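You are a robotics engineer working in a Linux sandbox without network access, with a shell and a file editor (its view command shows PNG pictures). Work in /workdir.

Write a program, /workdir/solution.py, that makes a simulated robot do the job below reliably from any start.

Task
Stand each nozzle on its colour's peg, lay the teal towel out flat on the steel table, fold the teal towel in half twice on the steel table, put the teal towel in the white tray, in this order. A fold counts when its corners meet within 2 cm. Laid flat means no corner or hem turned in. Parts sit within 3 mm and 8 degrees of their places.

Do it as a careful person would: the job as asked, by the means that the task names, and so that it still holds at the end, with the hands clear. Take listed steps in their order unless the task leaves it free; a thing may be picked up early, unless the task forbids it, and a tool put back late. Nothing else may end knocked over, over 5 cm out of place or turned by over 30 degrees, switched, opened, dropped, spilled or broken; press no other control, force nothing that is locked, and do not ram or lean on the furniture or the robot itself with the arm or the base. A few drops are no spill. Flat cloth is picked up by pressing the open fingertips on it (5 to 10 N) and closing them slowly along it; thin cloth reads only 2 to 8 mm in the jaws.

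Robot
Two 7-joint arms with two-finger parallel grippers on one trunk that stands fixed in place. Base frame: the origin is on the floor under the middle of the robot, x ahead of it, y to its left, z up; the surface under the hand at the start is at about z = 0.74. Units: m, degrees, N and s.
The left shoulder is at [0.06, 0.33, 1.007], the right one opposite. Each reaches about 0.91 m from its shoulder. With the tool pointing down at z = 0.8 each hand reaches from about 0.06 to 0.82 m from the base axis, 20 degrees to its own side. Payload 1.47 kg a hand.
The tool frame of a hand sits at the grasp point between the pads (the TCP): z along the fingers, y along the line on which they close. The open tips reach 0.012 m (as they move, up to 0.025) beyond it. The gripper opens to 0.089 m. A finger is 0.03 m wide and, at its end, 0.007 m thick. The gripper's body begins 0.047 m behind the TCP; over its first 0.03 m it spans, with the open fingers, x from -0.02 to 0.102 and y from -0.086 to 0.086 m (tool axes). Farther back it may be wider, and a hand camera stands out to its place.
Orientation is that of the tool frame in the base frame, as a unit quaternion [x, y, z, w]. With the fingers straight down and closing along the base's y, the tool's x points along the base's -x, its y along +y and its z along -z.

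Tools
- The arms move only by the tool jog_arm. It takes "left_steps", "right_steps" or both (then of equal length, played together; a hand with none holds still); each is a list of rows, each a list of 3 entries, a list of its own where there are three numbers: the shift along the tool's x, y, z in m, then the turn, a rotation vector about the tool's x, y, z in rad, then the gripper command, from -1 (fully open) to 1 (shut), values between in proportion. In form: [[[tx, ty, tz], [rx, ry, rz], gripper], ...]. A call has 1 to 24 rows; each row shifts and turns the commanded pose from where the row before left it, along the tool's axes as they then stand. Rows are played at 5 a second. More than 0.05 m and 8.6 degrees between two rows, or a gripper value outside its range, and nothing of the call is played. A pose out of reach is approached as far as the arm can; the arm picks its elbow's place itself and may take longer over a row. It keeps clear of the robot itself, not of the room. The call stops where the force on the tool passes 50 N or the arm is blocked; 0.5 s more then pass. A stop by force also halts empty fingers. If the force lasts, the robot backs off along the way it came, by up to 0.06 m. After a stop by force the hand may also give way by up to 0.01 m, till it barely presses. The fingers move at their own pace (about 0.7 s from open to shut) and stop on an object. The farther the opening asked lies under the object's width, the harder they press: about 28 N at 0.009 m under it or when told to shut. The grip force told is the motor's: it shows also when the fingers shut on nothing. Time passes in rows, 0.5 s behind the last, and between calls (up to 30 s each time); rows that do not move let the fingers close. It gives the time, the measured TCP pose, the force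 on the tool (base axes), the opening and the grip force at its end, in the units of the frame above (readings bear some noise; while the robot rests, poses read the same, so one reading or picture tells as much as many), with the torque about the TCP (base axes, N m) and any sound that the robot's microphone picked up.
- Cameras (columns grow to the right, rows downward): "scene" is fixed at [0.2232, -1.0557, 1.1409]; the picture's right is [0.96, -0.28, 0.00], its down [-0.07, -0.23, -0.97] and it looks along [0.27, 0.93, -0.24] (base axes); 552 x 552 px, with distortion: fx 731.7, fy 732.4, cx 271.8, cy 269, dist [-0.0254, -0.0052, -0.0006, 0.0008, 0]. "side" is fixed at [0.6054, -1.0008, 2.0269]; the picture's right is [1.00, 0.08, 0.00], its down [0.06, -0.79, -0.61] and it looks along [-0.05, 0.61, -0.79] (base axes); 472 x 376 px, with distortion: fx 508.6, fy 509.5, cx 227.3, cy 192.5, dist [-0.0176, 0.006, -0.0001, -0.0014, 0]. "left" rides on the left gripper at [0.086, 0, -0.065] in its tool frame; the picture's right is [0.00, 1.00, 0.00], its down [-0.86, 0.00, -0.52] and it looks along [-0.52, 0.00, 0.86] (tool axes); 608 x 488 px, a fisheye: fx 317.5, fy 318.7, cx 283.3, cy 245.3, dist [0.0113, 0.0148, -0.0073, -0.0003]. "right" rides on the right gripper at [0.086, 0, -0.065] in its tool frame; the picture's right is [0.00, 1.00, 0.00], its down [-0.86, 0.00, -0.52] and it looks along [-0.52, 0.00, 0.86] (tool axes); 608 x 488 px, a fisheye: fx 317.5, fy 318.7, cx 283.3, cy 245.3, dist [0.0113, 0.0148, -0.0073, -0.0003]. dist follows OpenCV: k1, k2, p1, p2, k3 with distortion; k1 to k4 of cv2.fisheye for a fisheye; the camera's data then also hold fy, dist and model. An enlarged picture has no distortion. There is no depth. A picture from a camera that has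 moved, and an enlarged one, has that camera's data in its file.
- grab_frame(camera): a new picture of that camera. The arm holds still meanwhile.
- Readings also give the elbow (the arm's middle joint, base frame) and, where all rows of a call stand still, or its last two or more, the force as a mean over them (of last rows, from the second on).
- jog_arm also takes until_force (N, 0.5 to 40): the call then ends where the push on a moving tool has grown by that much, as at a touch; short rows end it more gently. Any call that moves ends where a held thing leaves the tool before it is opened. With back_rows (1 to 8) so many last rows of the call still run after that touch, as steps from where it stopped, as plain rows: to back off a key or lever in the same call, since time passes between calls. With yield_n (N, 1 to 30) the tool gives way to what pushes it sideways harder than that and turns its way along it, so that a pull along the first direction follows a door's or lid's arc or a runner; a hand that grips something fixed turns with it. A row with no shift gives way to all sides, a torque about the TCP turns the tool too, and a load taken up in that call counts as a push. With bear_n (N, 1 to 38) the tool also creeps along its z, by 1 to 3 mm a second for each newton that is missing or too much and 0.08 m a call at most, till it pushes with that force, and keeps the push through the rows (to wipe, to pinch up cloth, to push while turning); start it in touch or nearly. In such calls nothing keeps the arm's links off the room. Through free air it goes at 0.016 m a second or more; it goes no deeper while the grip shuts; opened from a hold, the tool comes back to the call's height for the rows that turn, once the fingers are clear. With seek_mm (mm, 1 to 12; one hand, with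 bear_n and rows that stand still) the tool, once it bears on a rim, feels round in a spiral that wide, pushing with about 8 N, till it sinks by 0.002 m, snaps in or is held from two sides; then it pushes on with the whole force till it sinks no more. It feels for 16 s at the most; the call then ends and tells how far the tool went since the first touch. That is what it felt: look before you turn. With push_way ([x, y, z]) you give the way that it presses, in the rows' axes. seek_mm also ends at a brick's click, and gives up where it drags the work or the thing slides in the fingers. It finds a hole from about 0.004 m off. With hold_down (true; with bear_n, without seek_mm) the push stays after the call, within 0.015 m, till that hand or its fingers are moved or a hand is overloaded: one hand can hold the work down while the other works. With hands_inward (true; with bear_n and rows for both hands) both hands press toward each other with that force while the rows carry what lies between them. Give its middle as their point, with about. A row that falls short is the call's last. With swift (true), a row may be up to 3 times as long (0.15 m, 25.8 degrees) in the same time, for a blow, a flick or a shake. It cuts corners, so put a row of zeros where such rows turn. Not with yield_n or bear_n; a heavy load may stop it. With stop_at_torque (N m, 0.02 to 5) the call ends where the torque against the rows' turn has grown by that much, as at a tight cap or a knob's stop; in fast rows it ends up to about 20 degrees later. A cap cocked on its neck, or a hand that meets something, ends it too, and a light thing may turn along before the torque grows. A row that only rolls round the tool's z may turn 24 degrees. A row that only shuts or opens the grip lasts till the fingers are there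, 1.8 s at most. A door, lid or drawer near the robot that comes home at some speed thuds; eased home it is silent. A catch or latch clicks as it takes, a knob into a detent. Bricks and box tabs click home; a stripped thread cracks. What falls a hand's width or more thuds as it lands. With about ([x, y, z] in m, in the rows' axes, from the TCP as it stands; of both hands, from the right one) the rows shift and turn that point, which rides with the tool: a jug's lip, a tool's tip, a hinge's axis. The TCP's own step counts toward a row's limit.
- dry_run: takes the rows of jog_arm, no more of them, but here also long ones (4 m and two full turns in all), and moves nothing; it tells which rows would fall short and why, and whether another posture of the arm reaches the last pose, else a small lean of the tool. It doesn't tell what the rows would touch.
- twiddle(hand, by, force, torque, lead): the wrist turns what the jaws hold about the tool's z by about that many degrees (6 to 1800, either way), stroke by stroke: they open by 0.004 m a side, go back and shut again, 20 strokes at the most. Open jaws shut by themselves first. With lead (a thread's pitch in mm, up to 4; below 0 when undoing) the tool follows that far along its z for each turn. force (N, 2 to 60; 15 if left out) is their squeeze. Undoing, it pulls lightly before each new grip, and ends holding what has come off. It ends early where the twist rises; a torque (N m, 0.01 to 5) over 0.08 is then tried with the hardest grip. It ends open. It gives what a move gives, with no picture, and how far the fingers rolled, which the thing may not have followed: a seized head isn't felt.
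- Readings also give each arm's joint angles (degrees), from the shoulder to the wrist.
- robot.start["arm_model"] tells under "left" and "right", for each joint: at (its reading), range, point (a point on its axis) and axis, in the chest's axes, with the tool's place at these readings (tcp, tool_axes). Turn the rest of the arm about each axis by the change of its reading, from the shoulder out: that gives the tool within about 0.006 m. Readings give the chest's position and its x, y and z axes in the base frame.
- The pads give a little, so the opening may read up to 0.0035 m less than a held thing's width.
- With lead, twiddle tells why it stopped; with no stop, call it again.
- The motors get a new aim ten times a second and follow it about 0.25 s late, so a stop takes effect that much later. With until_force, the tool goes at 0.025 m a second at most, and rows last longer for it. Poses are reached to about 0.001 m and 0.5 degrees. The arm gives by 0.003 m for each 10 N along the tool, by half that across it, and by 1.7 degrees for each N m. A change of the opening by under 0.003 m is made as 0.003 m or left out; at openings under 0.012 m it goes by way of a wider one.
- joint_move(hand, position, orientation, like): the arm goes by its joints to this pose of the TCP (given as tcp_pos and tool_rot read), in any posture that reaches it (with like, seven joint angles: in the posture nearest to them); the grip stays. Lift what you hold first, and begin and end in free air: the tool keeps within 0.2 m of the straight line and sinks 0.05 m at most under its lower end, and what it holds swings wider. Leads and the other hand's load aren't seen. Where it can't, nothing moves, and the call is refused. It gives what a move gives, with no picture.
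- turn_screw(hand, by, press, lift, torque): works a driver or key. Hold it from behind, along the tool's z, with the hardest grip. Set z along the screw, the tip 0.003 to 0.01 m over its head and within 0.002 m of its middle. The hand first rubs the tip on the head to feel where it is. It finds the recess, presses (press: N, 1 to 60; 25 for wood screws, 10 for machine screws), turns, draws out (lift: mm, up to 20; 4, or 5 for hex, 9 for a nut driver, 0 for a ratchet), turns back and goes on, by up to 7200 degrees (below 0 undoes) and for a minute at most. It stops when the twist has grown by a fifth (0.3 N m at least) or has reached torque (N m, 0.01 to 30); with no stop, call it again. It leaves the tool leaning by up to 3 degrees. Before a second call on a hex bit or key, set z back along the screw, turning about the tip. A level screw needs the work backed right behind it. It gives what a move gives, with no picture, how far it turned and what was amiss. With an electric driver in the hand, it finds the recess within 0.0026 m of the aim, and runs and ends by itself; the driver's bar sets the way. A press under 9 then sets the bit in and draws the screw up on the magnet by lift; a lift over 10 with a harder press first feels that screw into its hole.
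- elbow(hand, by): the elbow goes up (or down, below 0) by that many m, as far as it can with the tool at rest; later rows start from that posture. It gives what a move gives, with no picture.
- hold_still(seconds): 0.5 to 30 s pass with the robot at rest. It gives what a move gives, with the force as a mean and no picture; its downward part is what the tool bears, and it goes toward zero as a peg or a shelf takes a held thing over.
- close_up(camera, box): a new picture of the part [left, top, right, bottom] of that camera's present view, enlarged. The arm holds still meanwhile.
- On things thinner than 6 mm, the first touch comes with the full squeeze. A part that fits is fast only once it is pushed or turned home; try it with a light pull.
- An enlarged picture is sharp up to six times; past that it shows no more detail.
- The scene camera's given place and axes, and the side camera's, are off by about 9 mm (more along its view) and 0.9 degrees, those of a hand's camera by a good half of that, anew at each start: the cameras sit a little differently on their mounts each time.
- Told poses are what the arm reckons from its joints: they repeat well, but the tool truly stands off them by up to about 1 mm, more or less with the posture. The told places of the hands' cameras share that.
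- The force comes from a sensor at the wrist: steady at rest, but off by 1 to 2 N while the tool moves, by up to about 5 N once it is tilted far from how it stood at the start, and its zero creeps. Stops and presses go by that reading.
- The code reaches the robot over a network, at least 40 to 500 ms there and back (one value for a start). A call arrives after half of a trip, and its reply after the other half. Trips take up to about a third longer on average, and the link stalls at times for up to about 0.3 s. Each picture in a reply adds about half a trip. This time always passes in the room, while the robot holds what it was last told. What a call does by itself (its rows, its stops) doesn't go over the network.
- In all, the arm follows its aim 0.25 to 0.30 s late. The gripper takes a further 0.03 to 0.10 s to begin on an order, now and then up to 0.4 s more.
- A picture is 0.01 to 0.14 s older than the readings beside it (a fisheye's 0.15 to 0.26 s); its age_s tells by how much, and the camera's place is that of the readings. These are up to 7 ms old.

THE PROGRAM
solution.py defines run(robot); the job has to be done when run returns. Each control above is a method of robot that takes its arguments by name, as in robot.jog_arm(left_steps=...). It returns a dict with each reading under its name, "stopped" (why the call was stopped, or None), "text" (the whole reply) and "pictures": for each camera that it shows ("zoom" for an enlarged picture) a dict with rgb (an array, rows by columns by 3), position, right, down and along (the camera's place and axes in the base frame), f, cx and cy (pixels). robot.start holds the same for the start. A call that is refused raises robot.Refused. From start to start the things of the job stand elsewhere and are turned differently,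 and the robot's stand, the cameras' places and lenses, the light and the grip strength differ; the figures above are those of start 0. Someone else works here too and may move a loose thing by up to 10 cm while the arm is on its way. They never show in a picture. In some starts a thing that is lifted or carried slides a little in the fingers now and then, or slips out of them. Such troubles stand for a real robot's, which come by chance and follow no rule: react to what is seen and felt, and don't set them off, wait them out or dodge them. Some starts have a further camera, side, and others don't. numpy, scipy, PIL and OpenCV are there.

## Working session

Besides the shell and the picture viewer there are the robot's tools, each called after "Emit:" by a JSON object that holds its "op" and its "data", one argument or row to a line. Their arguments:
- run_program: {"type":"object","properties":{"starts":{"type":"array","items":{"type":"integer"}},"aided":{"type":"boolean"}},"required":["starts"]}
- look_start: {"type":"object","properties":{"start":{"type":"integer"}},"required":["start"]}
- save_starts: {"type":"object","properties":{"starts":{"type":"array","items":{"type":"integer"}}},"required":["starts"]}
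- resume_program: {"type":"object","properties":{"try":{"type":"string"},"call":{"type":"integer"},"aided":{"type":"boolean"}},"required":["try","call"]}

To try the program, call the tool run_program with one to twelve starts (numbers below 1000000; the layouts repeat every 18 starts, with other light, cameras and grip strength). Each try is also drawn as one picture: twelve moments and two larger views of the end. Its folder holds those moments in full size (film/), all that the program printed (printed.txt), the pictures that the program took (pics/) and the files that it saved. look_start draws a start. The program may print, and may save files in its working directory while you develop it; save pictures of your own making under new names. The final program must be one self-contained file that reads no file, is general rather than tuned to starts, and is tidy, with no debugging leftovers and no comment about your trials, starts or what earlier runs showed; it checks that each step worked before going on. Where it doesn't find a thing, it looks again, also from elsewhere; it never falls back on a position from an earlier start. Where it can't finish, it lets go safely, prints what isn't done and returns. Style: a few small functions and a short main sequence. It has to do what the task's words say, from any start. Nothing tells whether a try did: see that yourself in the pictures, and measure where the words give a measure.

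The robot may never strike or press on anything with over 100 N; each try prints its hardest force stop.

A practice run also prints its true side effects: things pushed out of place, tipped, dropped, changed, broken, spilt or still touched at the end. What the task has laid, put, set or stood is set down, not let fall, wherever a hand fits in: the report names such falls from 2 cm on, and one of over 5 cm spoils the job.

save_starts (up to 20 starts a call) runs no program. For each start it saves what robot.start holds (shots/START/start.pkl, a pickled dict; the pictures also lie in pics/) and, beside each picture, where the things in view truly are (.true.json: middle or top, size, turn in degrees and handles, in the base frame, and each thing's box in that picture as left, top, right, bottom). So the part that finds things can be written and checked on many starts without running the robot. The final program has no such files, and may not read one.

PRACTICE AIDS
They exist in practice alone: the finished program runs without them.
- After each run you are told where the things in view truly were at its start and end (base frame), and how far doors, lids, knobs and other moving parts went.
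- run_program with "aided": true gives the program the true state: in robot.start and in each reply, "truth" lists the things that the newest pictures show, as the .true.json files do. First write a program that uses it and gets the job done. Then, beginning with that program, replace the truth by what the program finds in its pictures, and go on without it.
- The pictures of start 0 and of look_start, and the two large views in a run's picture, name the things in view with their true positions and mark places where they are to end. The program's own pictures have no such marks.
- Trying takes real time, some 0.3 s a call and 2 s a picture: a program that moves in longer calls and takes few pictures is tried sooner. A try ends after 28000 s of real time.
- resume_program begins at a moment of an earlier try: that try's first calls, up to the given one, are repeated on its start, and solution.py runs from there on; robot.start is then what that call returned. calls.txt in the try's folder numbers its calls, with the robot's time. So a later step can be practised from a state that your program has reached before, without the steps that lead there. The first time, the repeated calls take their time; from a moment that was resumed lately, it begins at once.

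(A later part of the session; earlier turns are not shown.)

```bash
        draw_into_tray(rig, bench, tray, towel)
    raise Unfinished("the towel could not be brought wholly into the tray")


EOF
cat > p9_main.py <<'EOF'
# ---------------------------------------------------------------- the job

def spread_and_fold(rig, bench):
    """Lay the towel flat and fold it; one that comes out askew is spread and folded anew."""
    make_room(rig, bench)
    for attempt in range(4):
        if packet := fold_twice(rig, bench, spread(rig, bench, held=-bool(attempt))):
            return packet
    raise Unfinished("the towel could not be folded neatly")


def withdraw(rig, bench):
    """Put down whatever is held, and take the hands clear."""
    if bench and any(holds(rig, hand) for hand in HANDS):
        set_down(rig, bench)
    let_go(rig, HANDS)
    rig.move({hand: [HOME[hand]] for hand in HANDS}, swift=True)


def run(robot):
    choose_variant(robot)  #D
    rig, bench = Rig(robot), None
    to_do = ["nozzles on their pegs", "towel laid flat and folded twice", "towel in the tray"]
    try:
        bench = survey(rig)
        if left_over := place_nozzles(rig, bench):
            raise Unfinished("these nozzles are not seated: " + ", ".join(left_over))
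        to_do.pop(0)
        packet = spread_and_fold(rig, bench)
        to_do.pop(0)
        put_in_tray(rig, bench, packet)
        to_do.pop(0)
    except (Unfinished, robot.Refused) as reason:
        print(f"Stopped, as {reason}. Not done: {'; '.join(to_do)}.")
    withdraw(rig, bench)
    if not to_do:
        print("Done.")
EOF
python3 - <<'EOF'
s=open('p5_see.py').read()
s=s.replace('''def look_down(rig, bench):
    """Both cameras' views of the middle of the table."""
    rig.move({hand: [rig.pose(hand, (bench.front + 0.10, bench.middle + 0.15 * SIDE[hand], 1.05), yaw=180 * SIDE[hand],
                              lean=(20, -8 * SIDE[hand]), gap=OPEN)] for hand in HANDS}, swift=True)
''','''def look_down(rig, bench, shift):
    """Both cameras' views of the middle of the table."""
    x, y = bench.front + 0.10 + shift[0], bench.middle + shift[1]
    rig.move({hand: [rig.pose(hand, (x, y + 0.15 * side, 1.05), yaw=180 * side, lean=(20, -8 * side), gap=OPEN)]
              for hand, side in SIDE.items()}, swift=True)
''')
open('p5_see.py','w').write(s)
s=open('dbg.py').read()
s=s.replace('VARIANT = {"lay": (0.04, 0.004), "fold": (0.04, 0.003, 0.012), "release": "wipe"}','''VARIANT = {"offset": 0.02, "slack": 0.03}
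def choose_variant(robot):
    seed = int(abs(robot.start["left_tcp_pos"][0]) * 1e4) + int(abs(robot.start["right_tcp_pos"][0]) * 1e4)
    VARIANT["offset"] = (0.015, 0.028)[seed % 2]
    note("VARIANT", VARIANT)''')
s=s.replace('''    plan_image(tag, towel, bench)
''','''    plan_image(tag, towel, bench)
    if tag != "spread" and tt(): note("   corners", tt()[0])
''')
open('dbg.py','w').write(s)
EOF
cat > e12.py <<'EOF'
def run(robot):
    rig, bench = resumed(robot)
    make_room(rig, bench)
    ZOOM[0] = "left"
    for side, v in ((1, {}), (-1, {"corner": 1}), (1, {"plain": 1})):
        VARIANT.pop("corner", 0); VARIANT.pop("plain", 0); VARIANT.update(v)
        towel, tray = find_towel(rig, bench); report("flat", towel, bench)
        hem = towel.long_hems()[side < 0]
        lay_by_hem(rig, bench, towel, hem_grips(bench, tray, towel, hem), side)
    towel, tray = find_towel(rig, bench); report("flat", towel, bench)
EOF
python3 rs.py 011_start48 "[-0.04, 0]"; python3 build.py --lib && python3 fake.py "[heap,heap,tri,flat,strip,packet]" 40
```

```text
Traceback (most recent call last):
  File "/workdir/dev/fake.py", line 54, in <module>
    sol.run(Fake(eval(sys.argv[1])))
    ~~~~~~~^^^^^^^^^^^^^^^^^^^^^^^^^
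  File "/workdir/dev/sol.py", line 1247, in run
    _run(_ROB)
    ~~~~^^^^^^
  File "/workdir/dev/sol.py", line 1195, in run
    put_in_tray(rig, bench, packet)
    ~~~~~~~~~~~^^^^^^^^^^^^^^^^^^^^
  File "/workdir/dev/sol.py", line 1150, in put_in_tray
    put_tray_back(rig, bench, towel)
    ~~~~~~~~~~~~~^^^^^^^^^^^^^^^^^^^
  File "/workdir/dev/sol.py", line 904, in put_tray_back
    shift = min(-bench.tray_moved[0], tray.outside(towel.outline).min() - 0.045)
                 ^^^^^^^^^^^^^^^^
AttributeError: 'Bench' object has no attribute 'tray_moved'
```

```bash
cd /workdir/dev && ls -la && cat p0_head.py p1_view.py p2_rig.py
```

```text
total 332
drwxr-xr-x 3 agent agent  4096 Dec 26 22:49 .
drwxr-xr-x 7 agent agent  4096 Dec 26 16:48 ..
-rw-r--r-- 1 agent agent  3552 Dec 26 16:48 base0.py
-rw-r--r-- 1 agent agent  4051 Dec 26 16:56 base1.py
-rw-r--r-- 1 agent agent   627 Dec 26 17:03 build.py
-rw-r--r-- 1 agent agent   699 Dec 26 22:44 cache.py
-rw-r--r-- 1 agent agent  2073 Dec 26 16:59 cam0.py
-rw-r--r-- 1 agent agent   458 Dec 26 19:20 crop.py
-rw-r--r-- 1 agent agent  4955 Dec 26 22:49 dbg.py
-rw-r--r-- 1 agent agent   864 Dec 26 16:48 e1.py
-rw-r--r-- 1 agent agent  2704 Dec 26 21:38 e10.py
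-rw-r--r-- 1 agent agent  4983 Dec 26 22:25 e11.py
-rw-r--r-- 1 agent agent   510 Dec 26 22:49 e12.py
-rw-r--r-- 1 agent agent  1131 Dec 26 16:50 e2.py
-rw-r--r-- 1 agent agent   796 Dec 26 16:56 e3.py
-rw-r--r-- 1 agent agent   454 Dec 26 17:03 e4.py
-rw-r--r-- 1 agent agent  1053 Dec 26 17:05 e5.py
-rw-r--r-- 1 agent agent   206 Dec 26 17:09 e6.py
-rw-r--r-- 1 agent agent  1326 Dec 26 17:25 e7.py
-rw-r--r-- 1 agent agent  4111 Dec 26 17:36 e8.py
-rw-r--r-- 1 agent agent  1126 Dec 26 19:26 e9.py
-rw-r--r-- 1 agent agent  3561 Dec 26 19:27 fake.py
-rw-r--r-- 1 agent agent   573 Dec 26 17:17 off.py
drwxr-xr-x 2 agent agent  4096 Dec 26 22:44 old
-rw-r--r-- 1 agent agent  1948 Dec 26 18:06 p0_head.py
-rw-r--r-- 1 agent agent  3767 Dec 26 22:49 p1_view.py
-rw-r--r-- 1 agent agent  9119 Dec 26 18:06 p2_rig.py
-rw-r--r-- 1 agent agent  5510 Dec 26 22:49 p3_survey.py
-rw-r--r-- 1 agent agent 10464 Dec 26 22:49 p4_nozzles.py
-rw-r--r-- 1 agent agent  6698 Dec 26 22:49 p5_see.py
-rw-r--r-- 1 agent agent  8138 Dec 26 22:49 p6_cloth.py
-rw-r--r-- 1 agent agent  8213 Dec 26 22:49 p7_spread.py
-rw-r--r-- 1 agent agent  5486 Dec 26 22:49 p8_fold.py
-rw-r--r-- 1 agent agent  1382 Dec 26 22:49 p9_main.py
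-rw-r--r-- 1 agent agent  2355 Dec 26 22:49 r0.py
-rw-r--r-- 1 agent agent  1254 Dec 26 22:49 rs.py
-rw-r--r-- 1 agent agent   556 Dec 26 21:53 show.py
-rw-r--r-- 1 agent agent  1226 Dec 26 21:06 sm.py
-rw-r--r-- 1 agent agent 65681 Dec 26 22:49 sol.py
-rw-r--r-- 1 agent agent   776 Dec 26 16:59 t1.py
-rw-r--r-- 1 agent agent  1363 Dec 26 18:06 t10.py
-rw-r--r-- 1 agent agent   717 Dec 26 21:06 t11.py
-rw-r--r-- 1 agent agent  1642 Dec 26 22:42 t12.py
-rw-r--r-- 1 agent agent  1681 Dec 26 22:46 t13.py
-rw-r--r-- 1 agent agent  1156 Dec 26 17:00 t2.py
-rw-r--r-- 1 agent agent  1903 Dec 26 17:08 t3.py
-rw-r--r-- 1 agent agent   843 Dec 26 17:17 t4.py
-rw-r--r-- 1 agent agent  1053 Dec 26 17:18 t5.py
-rw-r--r-- 1 agent agent   583 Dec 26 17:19 t6.py
-rw-r--r-- 1 agent agent  1197 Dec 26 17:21 t7.py
-rw-r--r-- 1 agent agent  1050 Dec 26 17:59 t8.py
-rw-r--r-- 1 agent agent   831 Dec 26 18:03 t9.py
-rw-r--r-- 1 agent agent   259 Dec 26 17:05 tr.py
-rw-r--r-- 1 agent agent   746 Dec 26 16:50 view.py
"""Nozzles onto their pegs, then the towel: spread, folded twice and put in the tray.

Lengths are in m and angles in degrees, in the robot's base frame.
"""
import itertools
import time
from collections import namedtuple

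import cv2
import numpy as np
from scipy import ndimage
from scipy.optimize import least_squares
from scipy.spatial.transform import Rotation

HANDS = ("left", "right")
SIDE = {"left": 1, "right": -1}
SHOULDER = {hand: np.array([0.06, 0.33 * SIDE[hand], 1.007]) for hand in HANDS}
TABLE = 0.74                    # height of the table top
OPEN = 0.089                    # widest opening of a gripper
TIPS = 0.025                    # nearly shut fingertips reach this far beyond the TCP
WALL_GAP = 0.015                # at least this much lies between the table's left edge and the wall
OTHER = {"left": "right", "right": "left"}
HOME = {hand: np.array([0.46, 0.26 * SIDE[hand], 1.02, 180 * SIDE[hand], 0, 0, OPEN]) for hand in HANDS}

HUES = {"red": (2, 14), "yellow": (42, 12), "green": (127, 25), "blue": (225, 18), "teal": (179, 24)}
COLOURS = ("red", "yellow", "green", "blue")
DISC_Z, DISC_RADIUS, PEG_HEIGHT = TABLE + 0.010, 0.017, 0.030
BODY_RADIUS, BODY_LENGTH, BODY_MIDDLE = 0.011, 0.025, 0.0215    # a nozzle's coloured part
LENGTH, WIDTH = 0.385, 0.27     # the towel
TRAY = np.array([0.266, 0.236])  # the middle line of the tray's rim
RIM_Z = TABLE + 0.024


class Unfinished(Exception):
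    """A step cannot be completed."""


def unit(vector):
    return np.asarray(vector, float) / (np.linalg.norm(vector, axis=-1, keepdims=True) + 1e-12)


def heading(degrees):
    return np.stack([np.cos(np.radians(degrees)), np.sin(np.radians(degrees))], -1)


def bearing(vector):
    return np.degrees(np.arctan2(vector[..., 1], vector[..., 0]))


def wrapped(degrees, period=360):
    return (degrees + period / 2) % period - period / 2


def distance(a, b):
    return np.linalg.norm(np.asarray(a) - b, axis=-1)


# ---------------------------------------------------------------- pictures

class View:
    """A hand camera's picture; `fix` (shift, turn, in the camera's axes) corrects its told pose."""

    def __init__(self, picture, fix):
        self.picture = picture
        told = np.array([picture["right"], picture["down"], picture["along"]])
        self.axes = Rotation.from_rotvec(fix[3:]).as_matrix() @ told
        self.origin = picture["position"] + fix[:3] @ told
        self.focal = np.array([picture["f"], picture.get("fy", picture["f"])])
        self.centre = np.array([picture["cx"], picture["cy"]])
        self.fisheye = picture["dist"] if picture.get("model") == "fisheye" else None
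        self._balanced = None

    def bend(self, angle):
        if self.fisheye is None:
            return np.tan(angle)
        return angle * np.polyval([*self.fisheye[::-1], 1], angle ** 2)

    def project(self, points):
        local = (np.asarray(points) - self.origin) @ self.axes.T
        angle = np.arctan2(np.linalg.norm(local[..., :2], axis=-1, keepdims=True), local[..., 2:])
        return unit(local[..., :2]) * self.bend(np.minimum(angle, 1.45)) * self.focal + self.centre

    def rays(self, pixels):
        flat = (np.asarray(pixels, float) - self.centre) / self.focal
        angles = np.linspace(0, 1.45, 1500)
        angle = np.interp(np.linalg.norm(flat, axis=-1, keepdims=True), self.bend(angles), angles)
        return np.concatenate([unit(flat) * np.sin(angle), np.cos(angle)], -1) @ self.axes

    def on_plane(self, pixels, z):
        rays = self.rays(pixels)
        return (self.origin + rays * (z - self.origin[2]) / np.minimum(rays[..., 2:], -0.01))[..., :2]

    def sample(self, image, points, z):
        """What `image` shows at these (x, y) places on the level z."""
        pixels = self.project(np.concatenate([points, np.full_like(points[..., :1], z)], -1)).astype(np.float32)
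        return cv2.remap(image, pixels[..., 0], pixels[..., 1], cv2.INTER_LINEAR)

    @property
    def balanced(self):
        """The picture with the grey of the room scaled to (1, 1, 1)."""
        if self._balanced is None:
            image = cv2.GaussianBlur(self.picture["rgb"].astype(np.float32), (0, 0), 0.7)
            pixels = image.reshape(-1, 3)[::7]
            value = pixels.max(1)
            grey = (value > np.percentile(value, 60)) & (pixels.min(1) > 0.7 * value)
            self._balanced = image / (np.median(pixels[grey], 0) if grey.any() else value.mean()).astype(np.float32)
        return self._balanced

    def mask(self, colour):
        hue, saturation, value = cv2.split(cv2.cvtColor(self.balanced, cv2.COLOR_RGB2HSV))
        middle, spread = HUES[colour]
        near = np.abs((hue - middle + 180) % 360 - 180) < spread
        vivid = saturation > (0.42 if colour in ("red", "yellow") else 0.28)
        return (near & vivid & (saturation * value > 0.07)).astype(np.uint8)

    def blobs(self, colour, z, least, without=()):
        """Patches of a colour as (place on the level z, outline in pixels), leaving out some convex solids."""
        found, mask = [], self.mask(colour)
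        for solid in without:
            cv2.fillConvexPoly(mask, cv2.convexHull(self.project(solid).round().astype(np.int32)), 0)
        for outline in cv2.findContours(mask, cv2.RETR_EXTERNAL, cv2.CHAIN_APPROX_NONE)[0]:
            if cv2.contourArea(outline) < 12:
                continue
            pixels = outline[:, 0].astype(float)
            moments = cv2.moments(cv2.convexHull((self.on_plane(pixels, z) * 1000).astype(np.float32)))
            if least < moments["m00"] * 1e-6 < 3e-3:
                found.append((np.array([moments["m10"], moments["m01"]]) / moments["m00"] / 1000, pixels))
        return found


# ---------------------------------------------------------------- arms

def attitude(yaw, lean):
    """Fingers down, turned by `yaw` (0: camera toward the robot), the tips swung by `lean` (x, y)."""
    return (Rotation.from_rotvec([lean[1], -lean[0], 0], degrees=True)
            * Rotation.from_euler("z", yaw, degrees=True) * Rotation.from_quat([0, 1, 0, 0]))


def reaching_lean(hand, point):
    """The least outward lean of the fingers with which the arm reaches a point with some bend to spare."""
    offset = np.asarray(point) - SHOULDER[hand]
    for tilt in range(0, 46):
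        cos, sin = heading(tilt)
        if np.hypot(np.hypot(*offset[:2]) - 0.25 * sin - 0.076 * cos, offset[2] + 0.25 * cos - 0.076 * sin) < 0.625:
            break
    return tilt * unit(offset[:2])


class Arm:
    """An arm's kinematics, to foresee what it reaches and where its elbow goes."""

    def __init__(self, model, chest):
        self.at, self.range = np.array(model["at"]), np.array(model["range"])
        self.axes, self.points = np.array(model["axis"]), np.array(model["point"]) + chest
        self.tcp, self.tool = np.array(model["tcp"]) + chest, np.array(model["tool_axes"]).T

    def chain(self, joints):
        """The joints' points and axes, the TCP and the tool's axes at these joint angles."""
        turns = Rotation.from_rotvec(self.axes * (joints - self.at)[:, None], degrees=True).as_matrix()
        turn, shift, points, axes = np.eye(3), np.zeros(3), [], []
        for point, axis, own in zip(self.points, self.axes, turns):
            points.append(turn @ point + shift)
            axes.append(turn @ axis)
            shift, turn = shift + turn @ (point - own @ point), turn @ own
        return np.array(points), np.array(axes), turn @ self.tcp + shift, turn @ self.tool

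    def settle(self, joints, pose, swivel=0.0):
        """The least change of the joints that reaches a pose, after `swivel` degrees of self-motion."""
        goal = attitude(pose[3], pose[4:6]).as_matrix()
        for step in range(3):
            points, axes, tcp, tool = self.chain(joints)
            jacobian = np.c_[np.cross(axes, tcp - points), axes].T
            error = np.r_[pose[:3] - tcp, Rotation.from_matrix(goal @ tool.T).as_rotvec()]
            joints = joints + np.degrees(np.linalg.lstsq(jacobian, error, rcond=1e-3)[0])
            if swivel and not step:
                free = np.linalg.svd(jacobian)[2][-1]
                joints = joints + swivel * free * np.sign(free[0] - free[2])
        return joints

    def sweep(self, joints, track):
        """How far to the left the elbow's housing gets along a track; inf if a joint nears its limit."""
        widest = -np.inf
        for pose in track:
            joints = self.settle(joints, pose)
            points, axes = self.chain(joints)[:2]
            widest = max(widest, points[3, 1] + 0.13 * max(axes[3, 1], 0.45))
            if np.any(np.abs(joints - self.range.mean(1)) > np.ptp(self.range, axis=1) / 2 - 2):
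                return np.inf
        return widest


class Rig:
    """Both arms, driven by absolute poses [x, y, z, yaw, lean x, lean y, opening]."""

    def __init__(self, robot):
        self.robot = robot
        self.reading = dict(robot.start)
        self.fix = {hand: np.zeros(6) for hand in HANDS}
        self.left_arm = Arm(robot.start["arm_model"]["left"], robot.start["chest position"])
        self.wall = 0.49                    # until it is seen: as near as leaves room for the arm
        self.aim = {}
        for hand in HANDS:
            yaw = SIDE[hand] * (self.reading[hand + "_joint angles"][6] + 170)
            gap = 0 if self.reading[hand + "_grasp_force"] > 5 else self.width(hand)
            self.aim[hand] = np.array([0, 0, 0, yaw, 0, 0, gap])
            self.sync(hand)

    def call(self, control, **arguments):
        reply = getattr(self.robot, control)(**arguments)
        self.reading.update(reply)
        return reply

    def place(self, hand):
        return np.array(self.reading[hand + "_tcp_pos"])

    def force(self, hand):
        return np.array(self.reading[hand + "_wrist_force"])

    def width(self, hand):
        return self.reading[hand + "_grip_width"]

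    def look(self, hand):
        time.sleep(0.35)                    # a picture is older than its readings: let the arm come to rest
        return View(self.call("grab_frame", camera=hand)["pictures"][hand], self.fix[hand])

    def sync(self, hand):
        """Take the measured pose as the commanded one."""
        measured = Rotation.from_quat(self.reading[hand + "_tool_rot"])
        along = measured.apply([0, 0, 1])
        lean = unit(along[:2]) * np.degrees(np.arctan2(np.hypot(*along[:2]), -along[2]))
        last = self.aim[hand][3]
        yaw = last - (attitude(last, lean).inv() * measured).as_rotvec(degrees=True)[2]
        self.aim[hand] = np.r_[self.place(hand), yaw, lean, self.aim[hand][6]]

    def pose(self, hand, at=(), z=None, yaw=None, lean=None, gap=None):
        """The present pose with the given parts changed."""
        pose = self.aim[hand].copy()
        pose[:len(at)] = at
        for part, value in ((2, z), (3, yaw), (slice(4, 6), lean), (6, gap)):
            if value is not None:
                pose[part] = value
        return pose

    def reaching(self, hand, point, yaw=None, gap=None):
        return self.pose(hand, point, yaw=yaw, lean=reaching_lean(hand, point), gap=gap)

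    def rows(self, hand, track):
        rows = []
        for a, b in zip([self.aim[hand], *track], track):
            back = attitude(a[3], a[4:6]).inv()
            rows.append([back.apply(b[:3] - a[:3]).round(6).tolist(),
                         (back * attitude(b[3], b[4:6])).as_rotvec().round(6).tolist(),
                         float(np.clip(1 - 2 * b[6] / OPEN, -1, 1))])
        return rows

    def tuck_elbow(self, track):
        """Swivel the left elbow beforehand if the track would swing it against the wall."""
        here, now = self.aim["left"], np.array(self.reading["left_joint angles"])
        widest = self.left_arm.sweep(now, track)
        if widest < self.wall - 0.012 or distance(here[:3], np.array(track)[:, :3]).max() < 0.02:
            return
        options = [(widest, now)]
        for swivel in (-10, 10):
            joints = now
            for count in range(1, 8):
                joints = self.left_arm.settle(joints, here, swivel)
                widest = self.left_arm.sweep(joints, [here, *track])
                options.append((max(widest, self.wall - 0.05) + 0.0015 * count, joints))
                if widest < self.wall - 0.05:
                    break
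        best = min(options, key=lambda option: option[0])[1]
        note("  tuck", options[0][0], min(o[0] for o in options), now, best.round())  #D
        if best is not now:
            try:
                self.call("joint_move", hand="left", position=here[:3].tolist(), like=best.tolist(),
                          orientation=attitude(here[3], here[4:6]).as_quat().tolist())
            except self.robot.Refused:
                return
            self.sync("left")

    def play(self, tracks, **options):
        """Play one pose a row; tells whether the hands went all the way."""
        arrived = True
        for first in range(0, len(next(iter(tracks.values()))), 24):
            part = {hand: track[first:first + 24] for hand, track in tracks.items()}
            if "left" in part:
                self.tuck_elbow(part["left"])
            reply = self.call("jog_arm", **{hand + "_steps": self.rows(hand, part[hand]) for hand in part}, **options)
            for hand in part:
                self.aim[hand] = part[hand][-1].copy()
                astray = distance(self.aim[hand][:3], self.place(hand)) > (0.003 if "out of reach" in reply["text"] else 0.015)
                if astray and not reply["stopped"]: note("  MISS", hand, self.aim[hand], self.place(hand))  #D
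                if reply["stopped"] or "bear_n" in options or astray:
                    self.sync(hand)
                    arrived = False
            if reply["stopped"]:
                break
        return arrived

    def move(self, ways, step=0.045, **options):
        """Go straight from pose to pose; `ways` holds equally many poses for each hand that moves."""
        turn = 22 if options.get("swift") else 8
        tracks = {hand: [self.aim[hand]] for hand in ways}
        for poses in zip(*ways.values()):
            changes = [pose - tracks[hand][-1] for hand, pose in zip(ways, poses)]
            count = max(max(np.linalg.norm(c[:3]) / step, (abs(c[3]) + np.hypot(*c[4:6])) / turn) for c in changes)
            count = max(1, int(np.ceil(count - 1e-6)))
            for hand, pose in zip(ways, poses):
                tracks[hand] += list(np.linspace(tracks[hand][-1], pose, count + 1)[1:])
        return self.play({hand: track[1:] for hand, track in tracks.items()}, **options)

    def go(self, hand, at=(), z=None, yaw=None, lean=None, gap=None, **options):
        return self.move({hand: [self.pose(hand, at, z, yaw, lean, gap)]}, **options)
```

```bash
cd /workdir/dev && cat p3_survey.py p4_nozzles.py
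```

```text
# ---------------------------------------------------------------- survey

def disc_centre(view, outline):
    points = view.on_plane(outline, DISC_Z)
    fit = least_squares(lambda p: distance(points, p[:2]) - p[2], [*points.mean(0), DISC_RADIUS],
                        loss="cauchy", f_scale=0.0004, x_scale=0.001)
    on_circle = np.mean(np.abs(fit.fun) < 0.0012)
    return fit.x[:2] if on_circle > 0.6 and abs(fit.x[2] - DISC_RADIUS) < 0.002 else None


def find_pegs(view):
    """The four discs, one of each colour, in an evenly spaced row; None if they are not all seen."""
    discs = [[centre for _, outline in view.blobs(colour, DISC_Z, 5e-4)
              if (centre := disc_centre(view, outline)) is not None] for colour in COLOURS]
    for row in itertools.product(*discs):
        row = np.array(row)
        steps = np.diff(row[np.argsort(row[:, np.ptp(row, axis=0).argmax()])], axis=0)
        if distance(steps, steps.mean(0)).max() < 0.005 and 0.04 < np.linalg.norm(steps.mean(0)) < 0.08:
            return row
    return None


def calibrate(rig, shots, pegs):
    """Fit the hand cameras' mounting errors and the pegs' places to the discs seen in (hand, view) shots."""
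    sightings = []
    for hand, view in shots:
        for index, colour in enumerate(COLOURS):
            for place, outline in view.blobs(colour, DISC_Z, 5e-4):
                if distance(place, pegs[index]) < 0.03 and (centre := disc_centre(view, outline)) is not None:
                    sightings.append((HANDS.index(hand), view.picture, index, view.project([*centre, DISC_Z])))

    def misfit(p):
        fixes, places = p[:12].reshape(2, 6), p[12:].reshape(4, 2)
        errors = [View(picture, fixes[hand]).on_plane(pixel, DISC_Z) - places[index]
                  for hand, picture, index, pixel in sightings]
        return np.r_[np.ravel(errors) / 0.0004, (fixes / np.repeat([0.004, 0.008], 3)).ravel(),
                     (places - pegs).ravel() / 0.03]

    fit = least_squares(misfit, np.r_[np.zeros(12), pegs.ravel()], loss="soft_l1", f_scale=2, x_scale=0.001)
    rig.fix = dict(zip(HANDS, fit.x[:12].reshape(2, 6)))
    note("calib", len(sightings), [s[0] for s in sightings].count(1), "rms mm", np.sqrt(np.mean(fit.fun[:-20] ** 2)) * 0.4, "fix", fit.x[:12] * 1000, "pegs", fit.x[12:])  #D
    return fit.x[12:].reshape(4, 2)


def table_edge(view, start, outward):
    """How far from `start` the table ends in the direction `outward`: the sharpest long step into the dark."""
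    reach = np.arange(0.06, 0.3, 0.002)
    along = np.linspace(-0.08, 0.08, 41)[:, None, None] * np.array([outward[1], -outward[0]])
    band = view.sample(view.balanced, start + reach[:, None] * outward + along, TABLE)
    level = np.log(band + 0.05)
    drop = np.median((level[:, :-4] - level[:, 4:]).max(-1) * (band[:, 4:].sum(-1) > 0), 0)
    first = np.argmax(drop > min(0.18, 0.7 * drop.max()))
    return reach[2:-2][first + drop[first:first + 5].argmax()]


class Bench:
    """The fixed things: the pegs, the table's front edge and the wall along its left edge."""

    def __init__(self, pegs, view):
        self.pegs = dict(zip(COLOURS, pegs))
        self.rack = pegs.mean(0)
        self.front = self.rack[0] - table_edge(view, self.rack, np.array([-1, 0]))
        self.wall = self.rack[1] + table_edge(view, self.rack + [0, 0.06], np.array([0, 1])) + 0.06 + WALL_GAP
        self.middle = pegs[:, 1].min() - 0.06 - LENGTH / 2      # of the place where the towel is to be spread
        self.tray_moved = np.zeros(2)                           # by the robot: along y, and its turn


def turn_cameras_outward(rig):
    """The wrists start near a joint limit, where the elbows would swing wide: turn them before going anywhere."""
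    ways = {}
    for hand in HANDS:
        yaw, goal = rig.aim[hand][3], 180 * SIDE[hand]
        ways[hand] = [rig.pose(hand, yaw=yaw + 0.22 * (goal - yaw)),
                      rig.pose(hand, HOME[hand][:3], yaw=yaw + 0.5 * (goal - yaw)), HOME[hand]]
    rig.move({hand: way[:1] for hand, way in ways.items()}, swift=True)
    rig.move({hand: way[1:] for hand, way in ways.items()}, swift=True)


def survey(rig):
    """Find the pegs, and calibrate both hand cameras on them from several sides."""
    shots = [(hand, View(rig.robot.start["pictures"][hand], rig.fix[hand])) for hand in HANDS]
    turn_cameras_outward(rig)
    pegs = find_pegs(shots[0][1])
    for place in ((0.42, 0.26, 1.0), (0.55, 0.28, 0.98), (0.45, 0.12, 1.0), (0.34, 0.28, 0.98)):
        if pegs is None:
            rig.go("left", place, lean=(20, 0))
            pegs = find_pegs(rig.look("left"))
    if pegs is None:
        raise Unfinished("the pegs were not found")
    x, y = pegs.mean(0)
    for hand, at, yaw, lean in (("left", (x, y - 0.06, 0.96), 90, (0, 0)),
                                ("left", (x + 0.01, y, 0.86), 180, (5, 0)),
                                ("left", (x - 0.06, y, 0.98), 180, (12, 0))):
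        rig.go(hand, at, yaw=yaw, lean=lean, swift=True)
        shots.append((hand, rig.look(hand)))
    overview = shots[-1][1].picture
    for at, yaw, lean in (((x - 0.06, y - 0.30, 0.98), -180, (20, 20)), ((x - 0.03, y - 0.26, 0.90), -260, (5, 15))):
        rig.go("right", at, yaw=yaw, lean=lean, swift=True)
        shots.append(("right", rig.look("right")))
    rig.move({"right": [HOME["right"]]}, swift=True)
    pegs = calibrate(rig, shots, pegs)
    bench = Bench(pegs, View(overview, rig.fix["left"]))
    rig.wall = bench.wall
    return bench


# ---------------------------------------------------------------- nozzles

UP = np.array([0.0, 0.0, 1.0])
GRIP_Z = TABLE + 0.042          # TCP height at which the fingertips hold a standing nozzle's body
NOZZLE_GAP = 0.046
Sighting = namedtuple("Sighting", "place misfit outline")       # the misfit is that of a standing nozzle
# Points on a hand's outline, in its tool frame: knuckles, camera, the box opposite it, wrist.
HAND_OUTLINE = np.array([[x, y, z] for x, half, z in ((-0.02, 0.07, -0.047), (0.02, 0.07, -0.047), (0.117, 0.02, -0.06),
                                                      (-0.062, 0.03, -0.085), (-0.05, 0.05, -0.17), (0.05, 0.05, -0.17),
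                                                      (-0.08, 0.08, -0.25), (0.08, 0.08, -0.25)) for y in (-half, half)])


def body_misfit(view, outline, middle, axis):
    """How far (pixels) a patch's hull lies from that of a nozzle's body, leaving out the end behind its neck."""
    across = unit(np.cross(axis, [0.3, 0.8, 0.1]))
    ring = BODY_RADIUS * heading(np.arange(0, 360, 10)) @ [across, np.cross(axis, across)]
    ends = middle + np.outer([-0.5, 0.5], axis) * BODY_LENGTH
    rims = view.project(np.vstack([ends[0] + ring, ends[1] + ring]))
    foot, neck = view.project(ends)
    ways = heading(bearing(neck - foot) + np.linspace(70, 290, 23)).T
    return (outline @ ways).max(0) + 0.3 - (rims @ ways).max(0)


def fit_standing(view, outline, base=TABLE):
    z = base + BODY_MIDDLE
    fit = least_squares(lambda p: body_misfit(view, outline, np.r_[p, z], UP), view.on_plane(outline.mean(0), z),
                        loss="soft_l1", f_scale=0.7, diff_step=1e-4)
    scale = distance(view.origin, np.r_[fit.x, z]) / view.focal[0]
    return fit.x, np.sqrt(np.mean(fit.fun ** 2)) * scale


def rod(place, radius, low, high):
    return [(*(place + radius * way), z) for way in heading(np.arange(0, 360, 15)) for z in (low, high)]


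def find_nozzle(view, bench, colour):
    """The nozzle of this colour where it is loose on the table; None if it is not seen there."""
    peg = bench.pegs[colour]
    without = rod(peg, DISC_RADIUS + 0.003, DISC_Z - 0.003, DISC_Z), rod(peg, 0.007, DISC_Z, DISC_Z + PEG_HEIGHT + 0.002)
    seen = [Sighting(*fit_standing(view, outline), outline)
            for place, outline in view.blobs(colour, TABLE + BODY_MIDDLE, 1.2e-4, without)
            if bench.front - 0.02 < place[0] < bench.front + 0.55 and bench.middle - 0.3 < place[1] < bench.wall + 0.01]
    note("   find", colour, [s[:2] for s in seen], (truth(colour) or {}).get("centre"))  #D
    return min((one for one in seen if one.misfit < 0.004), key=lambda one: one.misfit, default=None)


def peg_is_bare(view, bench, colour):
    disc = bench.pegs[colour] + np.arange(0.002, 0.015, 0.002)[:, None, None] * heading(np.arange(0, 360, 10))
    note("   bare", colour, view.sample(view.mask(colour), disc, DISC_Z).mean())  #D
    return view.sample(view.mask(colour), disc, DISC_Z).mean() > 0.87


def plan_grasp(bench, place, others, yaws=range(60, 271, 15), tilts=(0, 8, 16, -8, -16)):
    """The hand's (room, yaw, lean) that keeps the fingers off the neighbours and the hand off the wall."""
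    plans = []
    obstacles = [(other, 0.014) for other in others] + [(peg, 0.011) for peg in bench.pegs.values()]
    for yaw, tilt in itertools.product(yaws, tilts):
        lean = tilt * heading(yaw)
        room = bench.wall - place[1] - attitude(yaw, lean).apply(HAND_OUTLINE)[:, 1].max()
        for other, radius in obstacles:
            offset = np.abs(heading(np.array([yaw, yaw + 90])) @ (other - place)) - [0.015, NOZZLE_GAP / 2 + 0.014]
            room = min(room, np.linalg.norm(np.maximum(offset, 0)) + min(offset.max(), 0) - radius)
        plans.append((min(room, 0.015) - 1e-5 * abs(yaw - 180) - 2e-4 * abs(tilt), yaw, lean))
    return max(plans, key=lambda plan: plan[0])


def has_nozzle(rig):
    return rig.aim["left"][6] < 0.015 and 0.02 < rig.width("left") < 0.031


def shut_on_nozzle(rig):
    rig.move({"left": [rig.pose("left", gap=gap) for gap in (0.032, 0.012)]})
    note("  grip", rig.aim["left"], rig.width("left"), rig.force("left"))  #D
    return has_nozzle(rig)


def lift_nozzle(rig, place, z):
    """From the pose above it: go down around a nozzle, grip it and lift it over its neighbours."""
    rig.go("left", (*place, z + 0.035))
    return (rig.go("left", z=z, until_force=6) and shut_on_nozzle(rig)
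            and rig.go("left", z=z + 0.058, step=0.03) and has_nozzle(rig))


def release_nozzle(rig):
    rig.go("left", gap=max(0.034, min(rig.aim["left"][6], NOZZLE_GAP)))
    rig.go("left", z=GRIP_Z + 0.07)


def stand_up(rig, bench, place, axis, others):
    """Take a fallen nozzle to a clear spot, grip it anew with the hand leaning, and swing it upright."""
    room, yaw, lean = plan_grasp(bench, place, others, [yaw for yaw in axis % 180 + np.array([0, 180]) if 20 < yaw < 310], [0])
    lying_z = TABLE + TIPS + 0.003
    place = place - 0.007 * heading(yaw)                 # far enough off its middle to tell the foot by its width
    rig.go("left", (*place, GRIP_Z + 0.06), yaw=yaw, lean=lean, gap=NOZZLE_GAP, swift=True)
    note("  stand up", place, axis, room)  #D
    if room < -0.006 or not lift_nozzle(rig, place, lying_z):
        return
    tilts = (56, -32) if rig.width("left") > 0.025 else (-32, 56)
    x, y = min(bench.rack[0] + np.array([-0.09, 0.09]), key=lambda x: abs(x - 0.52)), bench.wall - 0.215

    def leaning(tilt, height, gap):
        cos, sin = heading(tilt)
        return rig.pose("left", (x, y + 0.002 - TIPS * sin, TABLE + height + TIPS * cos), yaw=270, lean=(0, tilt), gap=gap)

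    if not (rig.go("left", (x, y + 0.007), yaw=270) and has_nozzle(rig)):
        return
    rig.tuck_elbow([leaning(tilt, 0.03, 0) for way in ((0, tilts[0]), tilts) for tilt in np.linspace(*way, 8)])
    rig.go("left", z=lying_z + 0.01)
    rig.go("left", z=lying_z - 0.002, until_force=3)
    rig.go("left", gap=0.036)
    rig.move({"left": [leaning(tilt, 0.002 + 0.015 * abs(heading(tilt)[1]), 0.036) for tilt in np.linspace(0, tilts[0], 8)[1:]]})
    peek("scene")  #D
    if shut_on_nozzle(rig):
        rig.move({"left": [leaning(tilt, 0.034, 0.012) for tilt in np.linspace(*tilts, 7)]})
        rig.move({"left": [leaning(tilts[1], 0.014, 0.012)]}, until_force=3)
        peek("scene")  #D
    rig.go("left", gap=0.04)


def pick_nozzle(rig, bench, colour, place, others):
    """Look again from just above, since it may have been moved or knocked over meanwhile, then grip and lift it."""
    for _ in range(4):
        _, yaw, lean = plan_grasp(bench, place, others)
        rig.go("left", (*place, GRIP_Z + 0.06), yaw=yaw, lean=lean, gap=NOZZLE_GAP, swift=True)
        seen = find_nozzle(rig.look("left"), bench, colour)
        if seen is None:
            return False
        moved, place = distance(seen.place, place), seen.place
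        if moved < 0.008:
            break
    else:
        return False
    if seen.misfit > 0.0009:
        rig.go("left", (*(place - [0, 0.086]), GRIP_Z + 0.07), yaw=270, lean=(0, 0), swift=True)      # the camera over it
        view = rig.look("left")
        if (seen := find_nozzle(view, bench, colour)) is None:
            return False
        centre, size, turn = cv2.minAreaRect((view.on_plane(seen.outline, TABLE + 0.017) * 1000).astype(np.float32))
        centre, place = np.array(centre) / 1000, seen.place
        note("  above", centre, size, turn, truth(colour))  #D
        if view.sample(view.mask(colour), centre + 0.002 * heading(np.arange(0, 360, 45))[None], TABLE + 0.017).all():
            stand_up(rig, bench, centre, turn + 90 * (size[0] < size[1]), others)
            return False
        _, yaw, lean = plan_grasp(bench, place, others)
        rig.go("left", (*place, GRIP_Z + 0.06), yaw=yaw, lean=lean, swift=True)
    return lift_nozzle(rig, place, GRIP_Z)


def seat_nozzle(rig, peg):
    """Slide the held nozzle down its peg; one that will not go on is put back where it stood."""
    seated, start = GRIP_Z + DISC_Z - TABLE, rig.aim["left"][:2]
    if not (rig.go("left", peg) and has_nozzle(rig)):
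        return False
    rig.go("left", z=seated + PEG_HEIGHT + 0.008)
    rig.go("left", z=seated - 0.005, until_force=5)
    if has_nozzle(rig) and rig.place("left")[2] > seated + 0.004:
        note("  caught", rig.place("left")[2] - seated)  #D
        rig.play({"left": [rig.pose("left")]}, bear_n=8, seek_mm=7)
    note("  seat", rig.place("left"), rig.place("left")[2] - seated, rig.force("left"), rig.width("left"))  #D
    if has_nozzle(rig) and rig.place("left")[2] > seated + 0.02:
        rig.move({"left": [rig.pose("left", z=GRIP_Z + 0.065), rig.pose("left", start, GRIP_Z + 0.065)]})
        rig.go("left", z=GRIP_Z - 0.005, until_force=3)
        return False
    return has_nozzle(rig)


def look_at_rack(rig, bench, shift=(0, 0)):
    rig.go("left", (*(bench.rack + shift - [0.06, 0]), 0.98), yaw=180, lean=(12, 0), gap=OPEN, swift=True)
    return rig.look("left")


def find_loose(rig, bench, view, colours):
    """Where these nozzles are; if none of them shows in the view, the table is searched from elsewhere."""
    for shift in (None, (0.12, -0.03), (0.08, -0.22), (-0.04, -0.12), (0.03, 0.05)):
        view = look_at_rack(rig, bench, shift) if shift else view
        if loose := {colour: seen.place for colour in colours if (seen := find_nozzle(view, bench, colour))}:
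            break
    return loose


def place_nozzles(rig, bench):
    """Seat the nozzles, those with the most room first; gives the colours of the ones that are not seated."""
    seated, tries = set(), dict.fromkeys(COLOURS, 0)
    while True:
        view = look_at_rack(rig, bench)
        bare = {colour for colour in COLOURS if peg_is_bare(view, bench, colour)}
        seated -= bare
        loose = len(seated) < len(COLOURS) and find_loose(rig, bench, view, set(COLOURS) - seated)
        if not loose or min(tries[colour] for colour in loose) >= 7:
            return sorted(bare.union(loose or ()))
        others = {colour: [place for name, place in loose.items() if name != colour] for colour in loose}
        colour = max(loose, key=lambda name: (-tries[name], plan_grasp(bench, loose[name], others[name])[0]))
        tries[colour] += 1
        if pick_nozzle(rig, bench, colour, loose[colour], others[colour]) and seat_nozzle(rig, bench.pegs[colour]):
            seated.add(colour)
        release_nozzle(rig)
```

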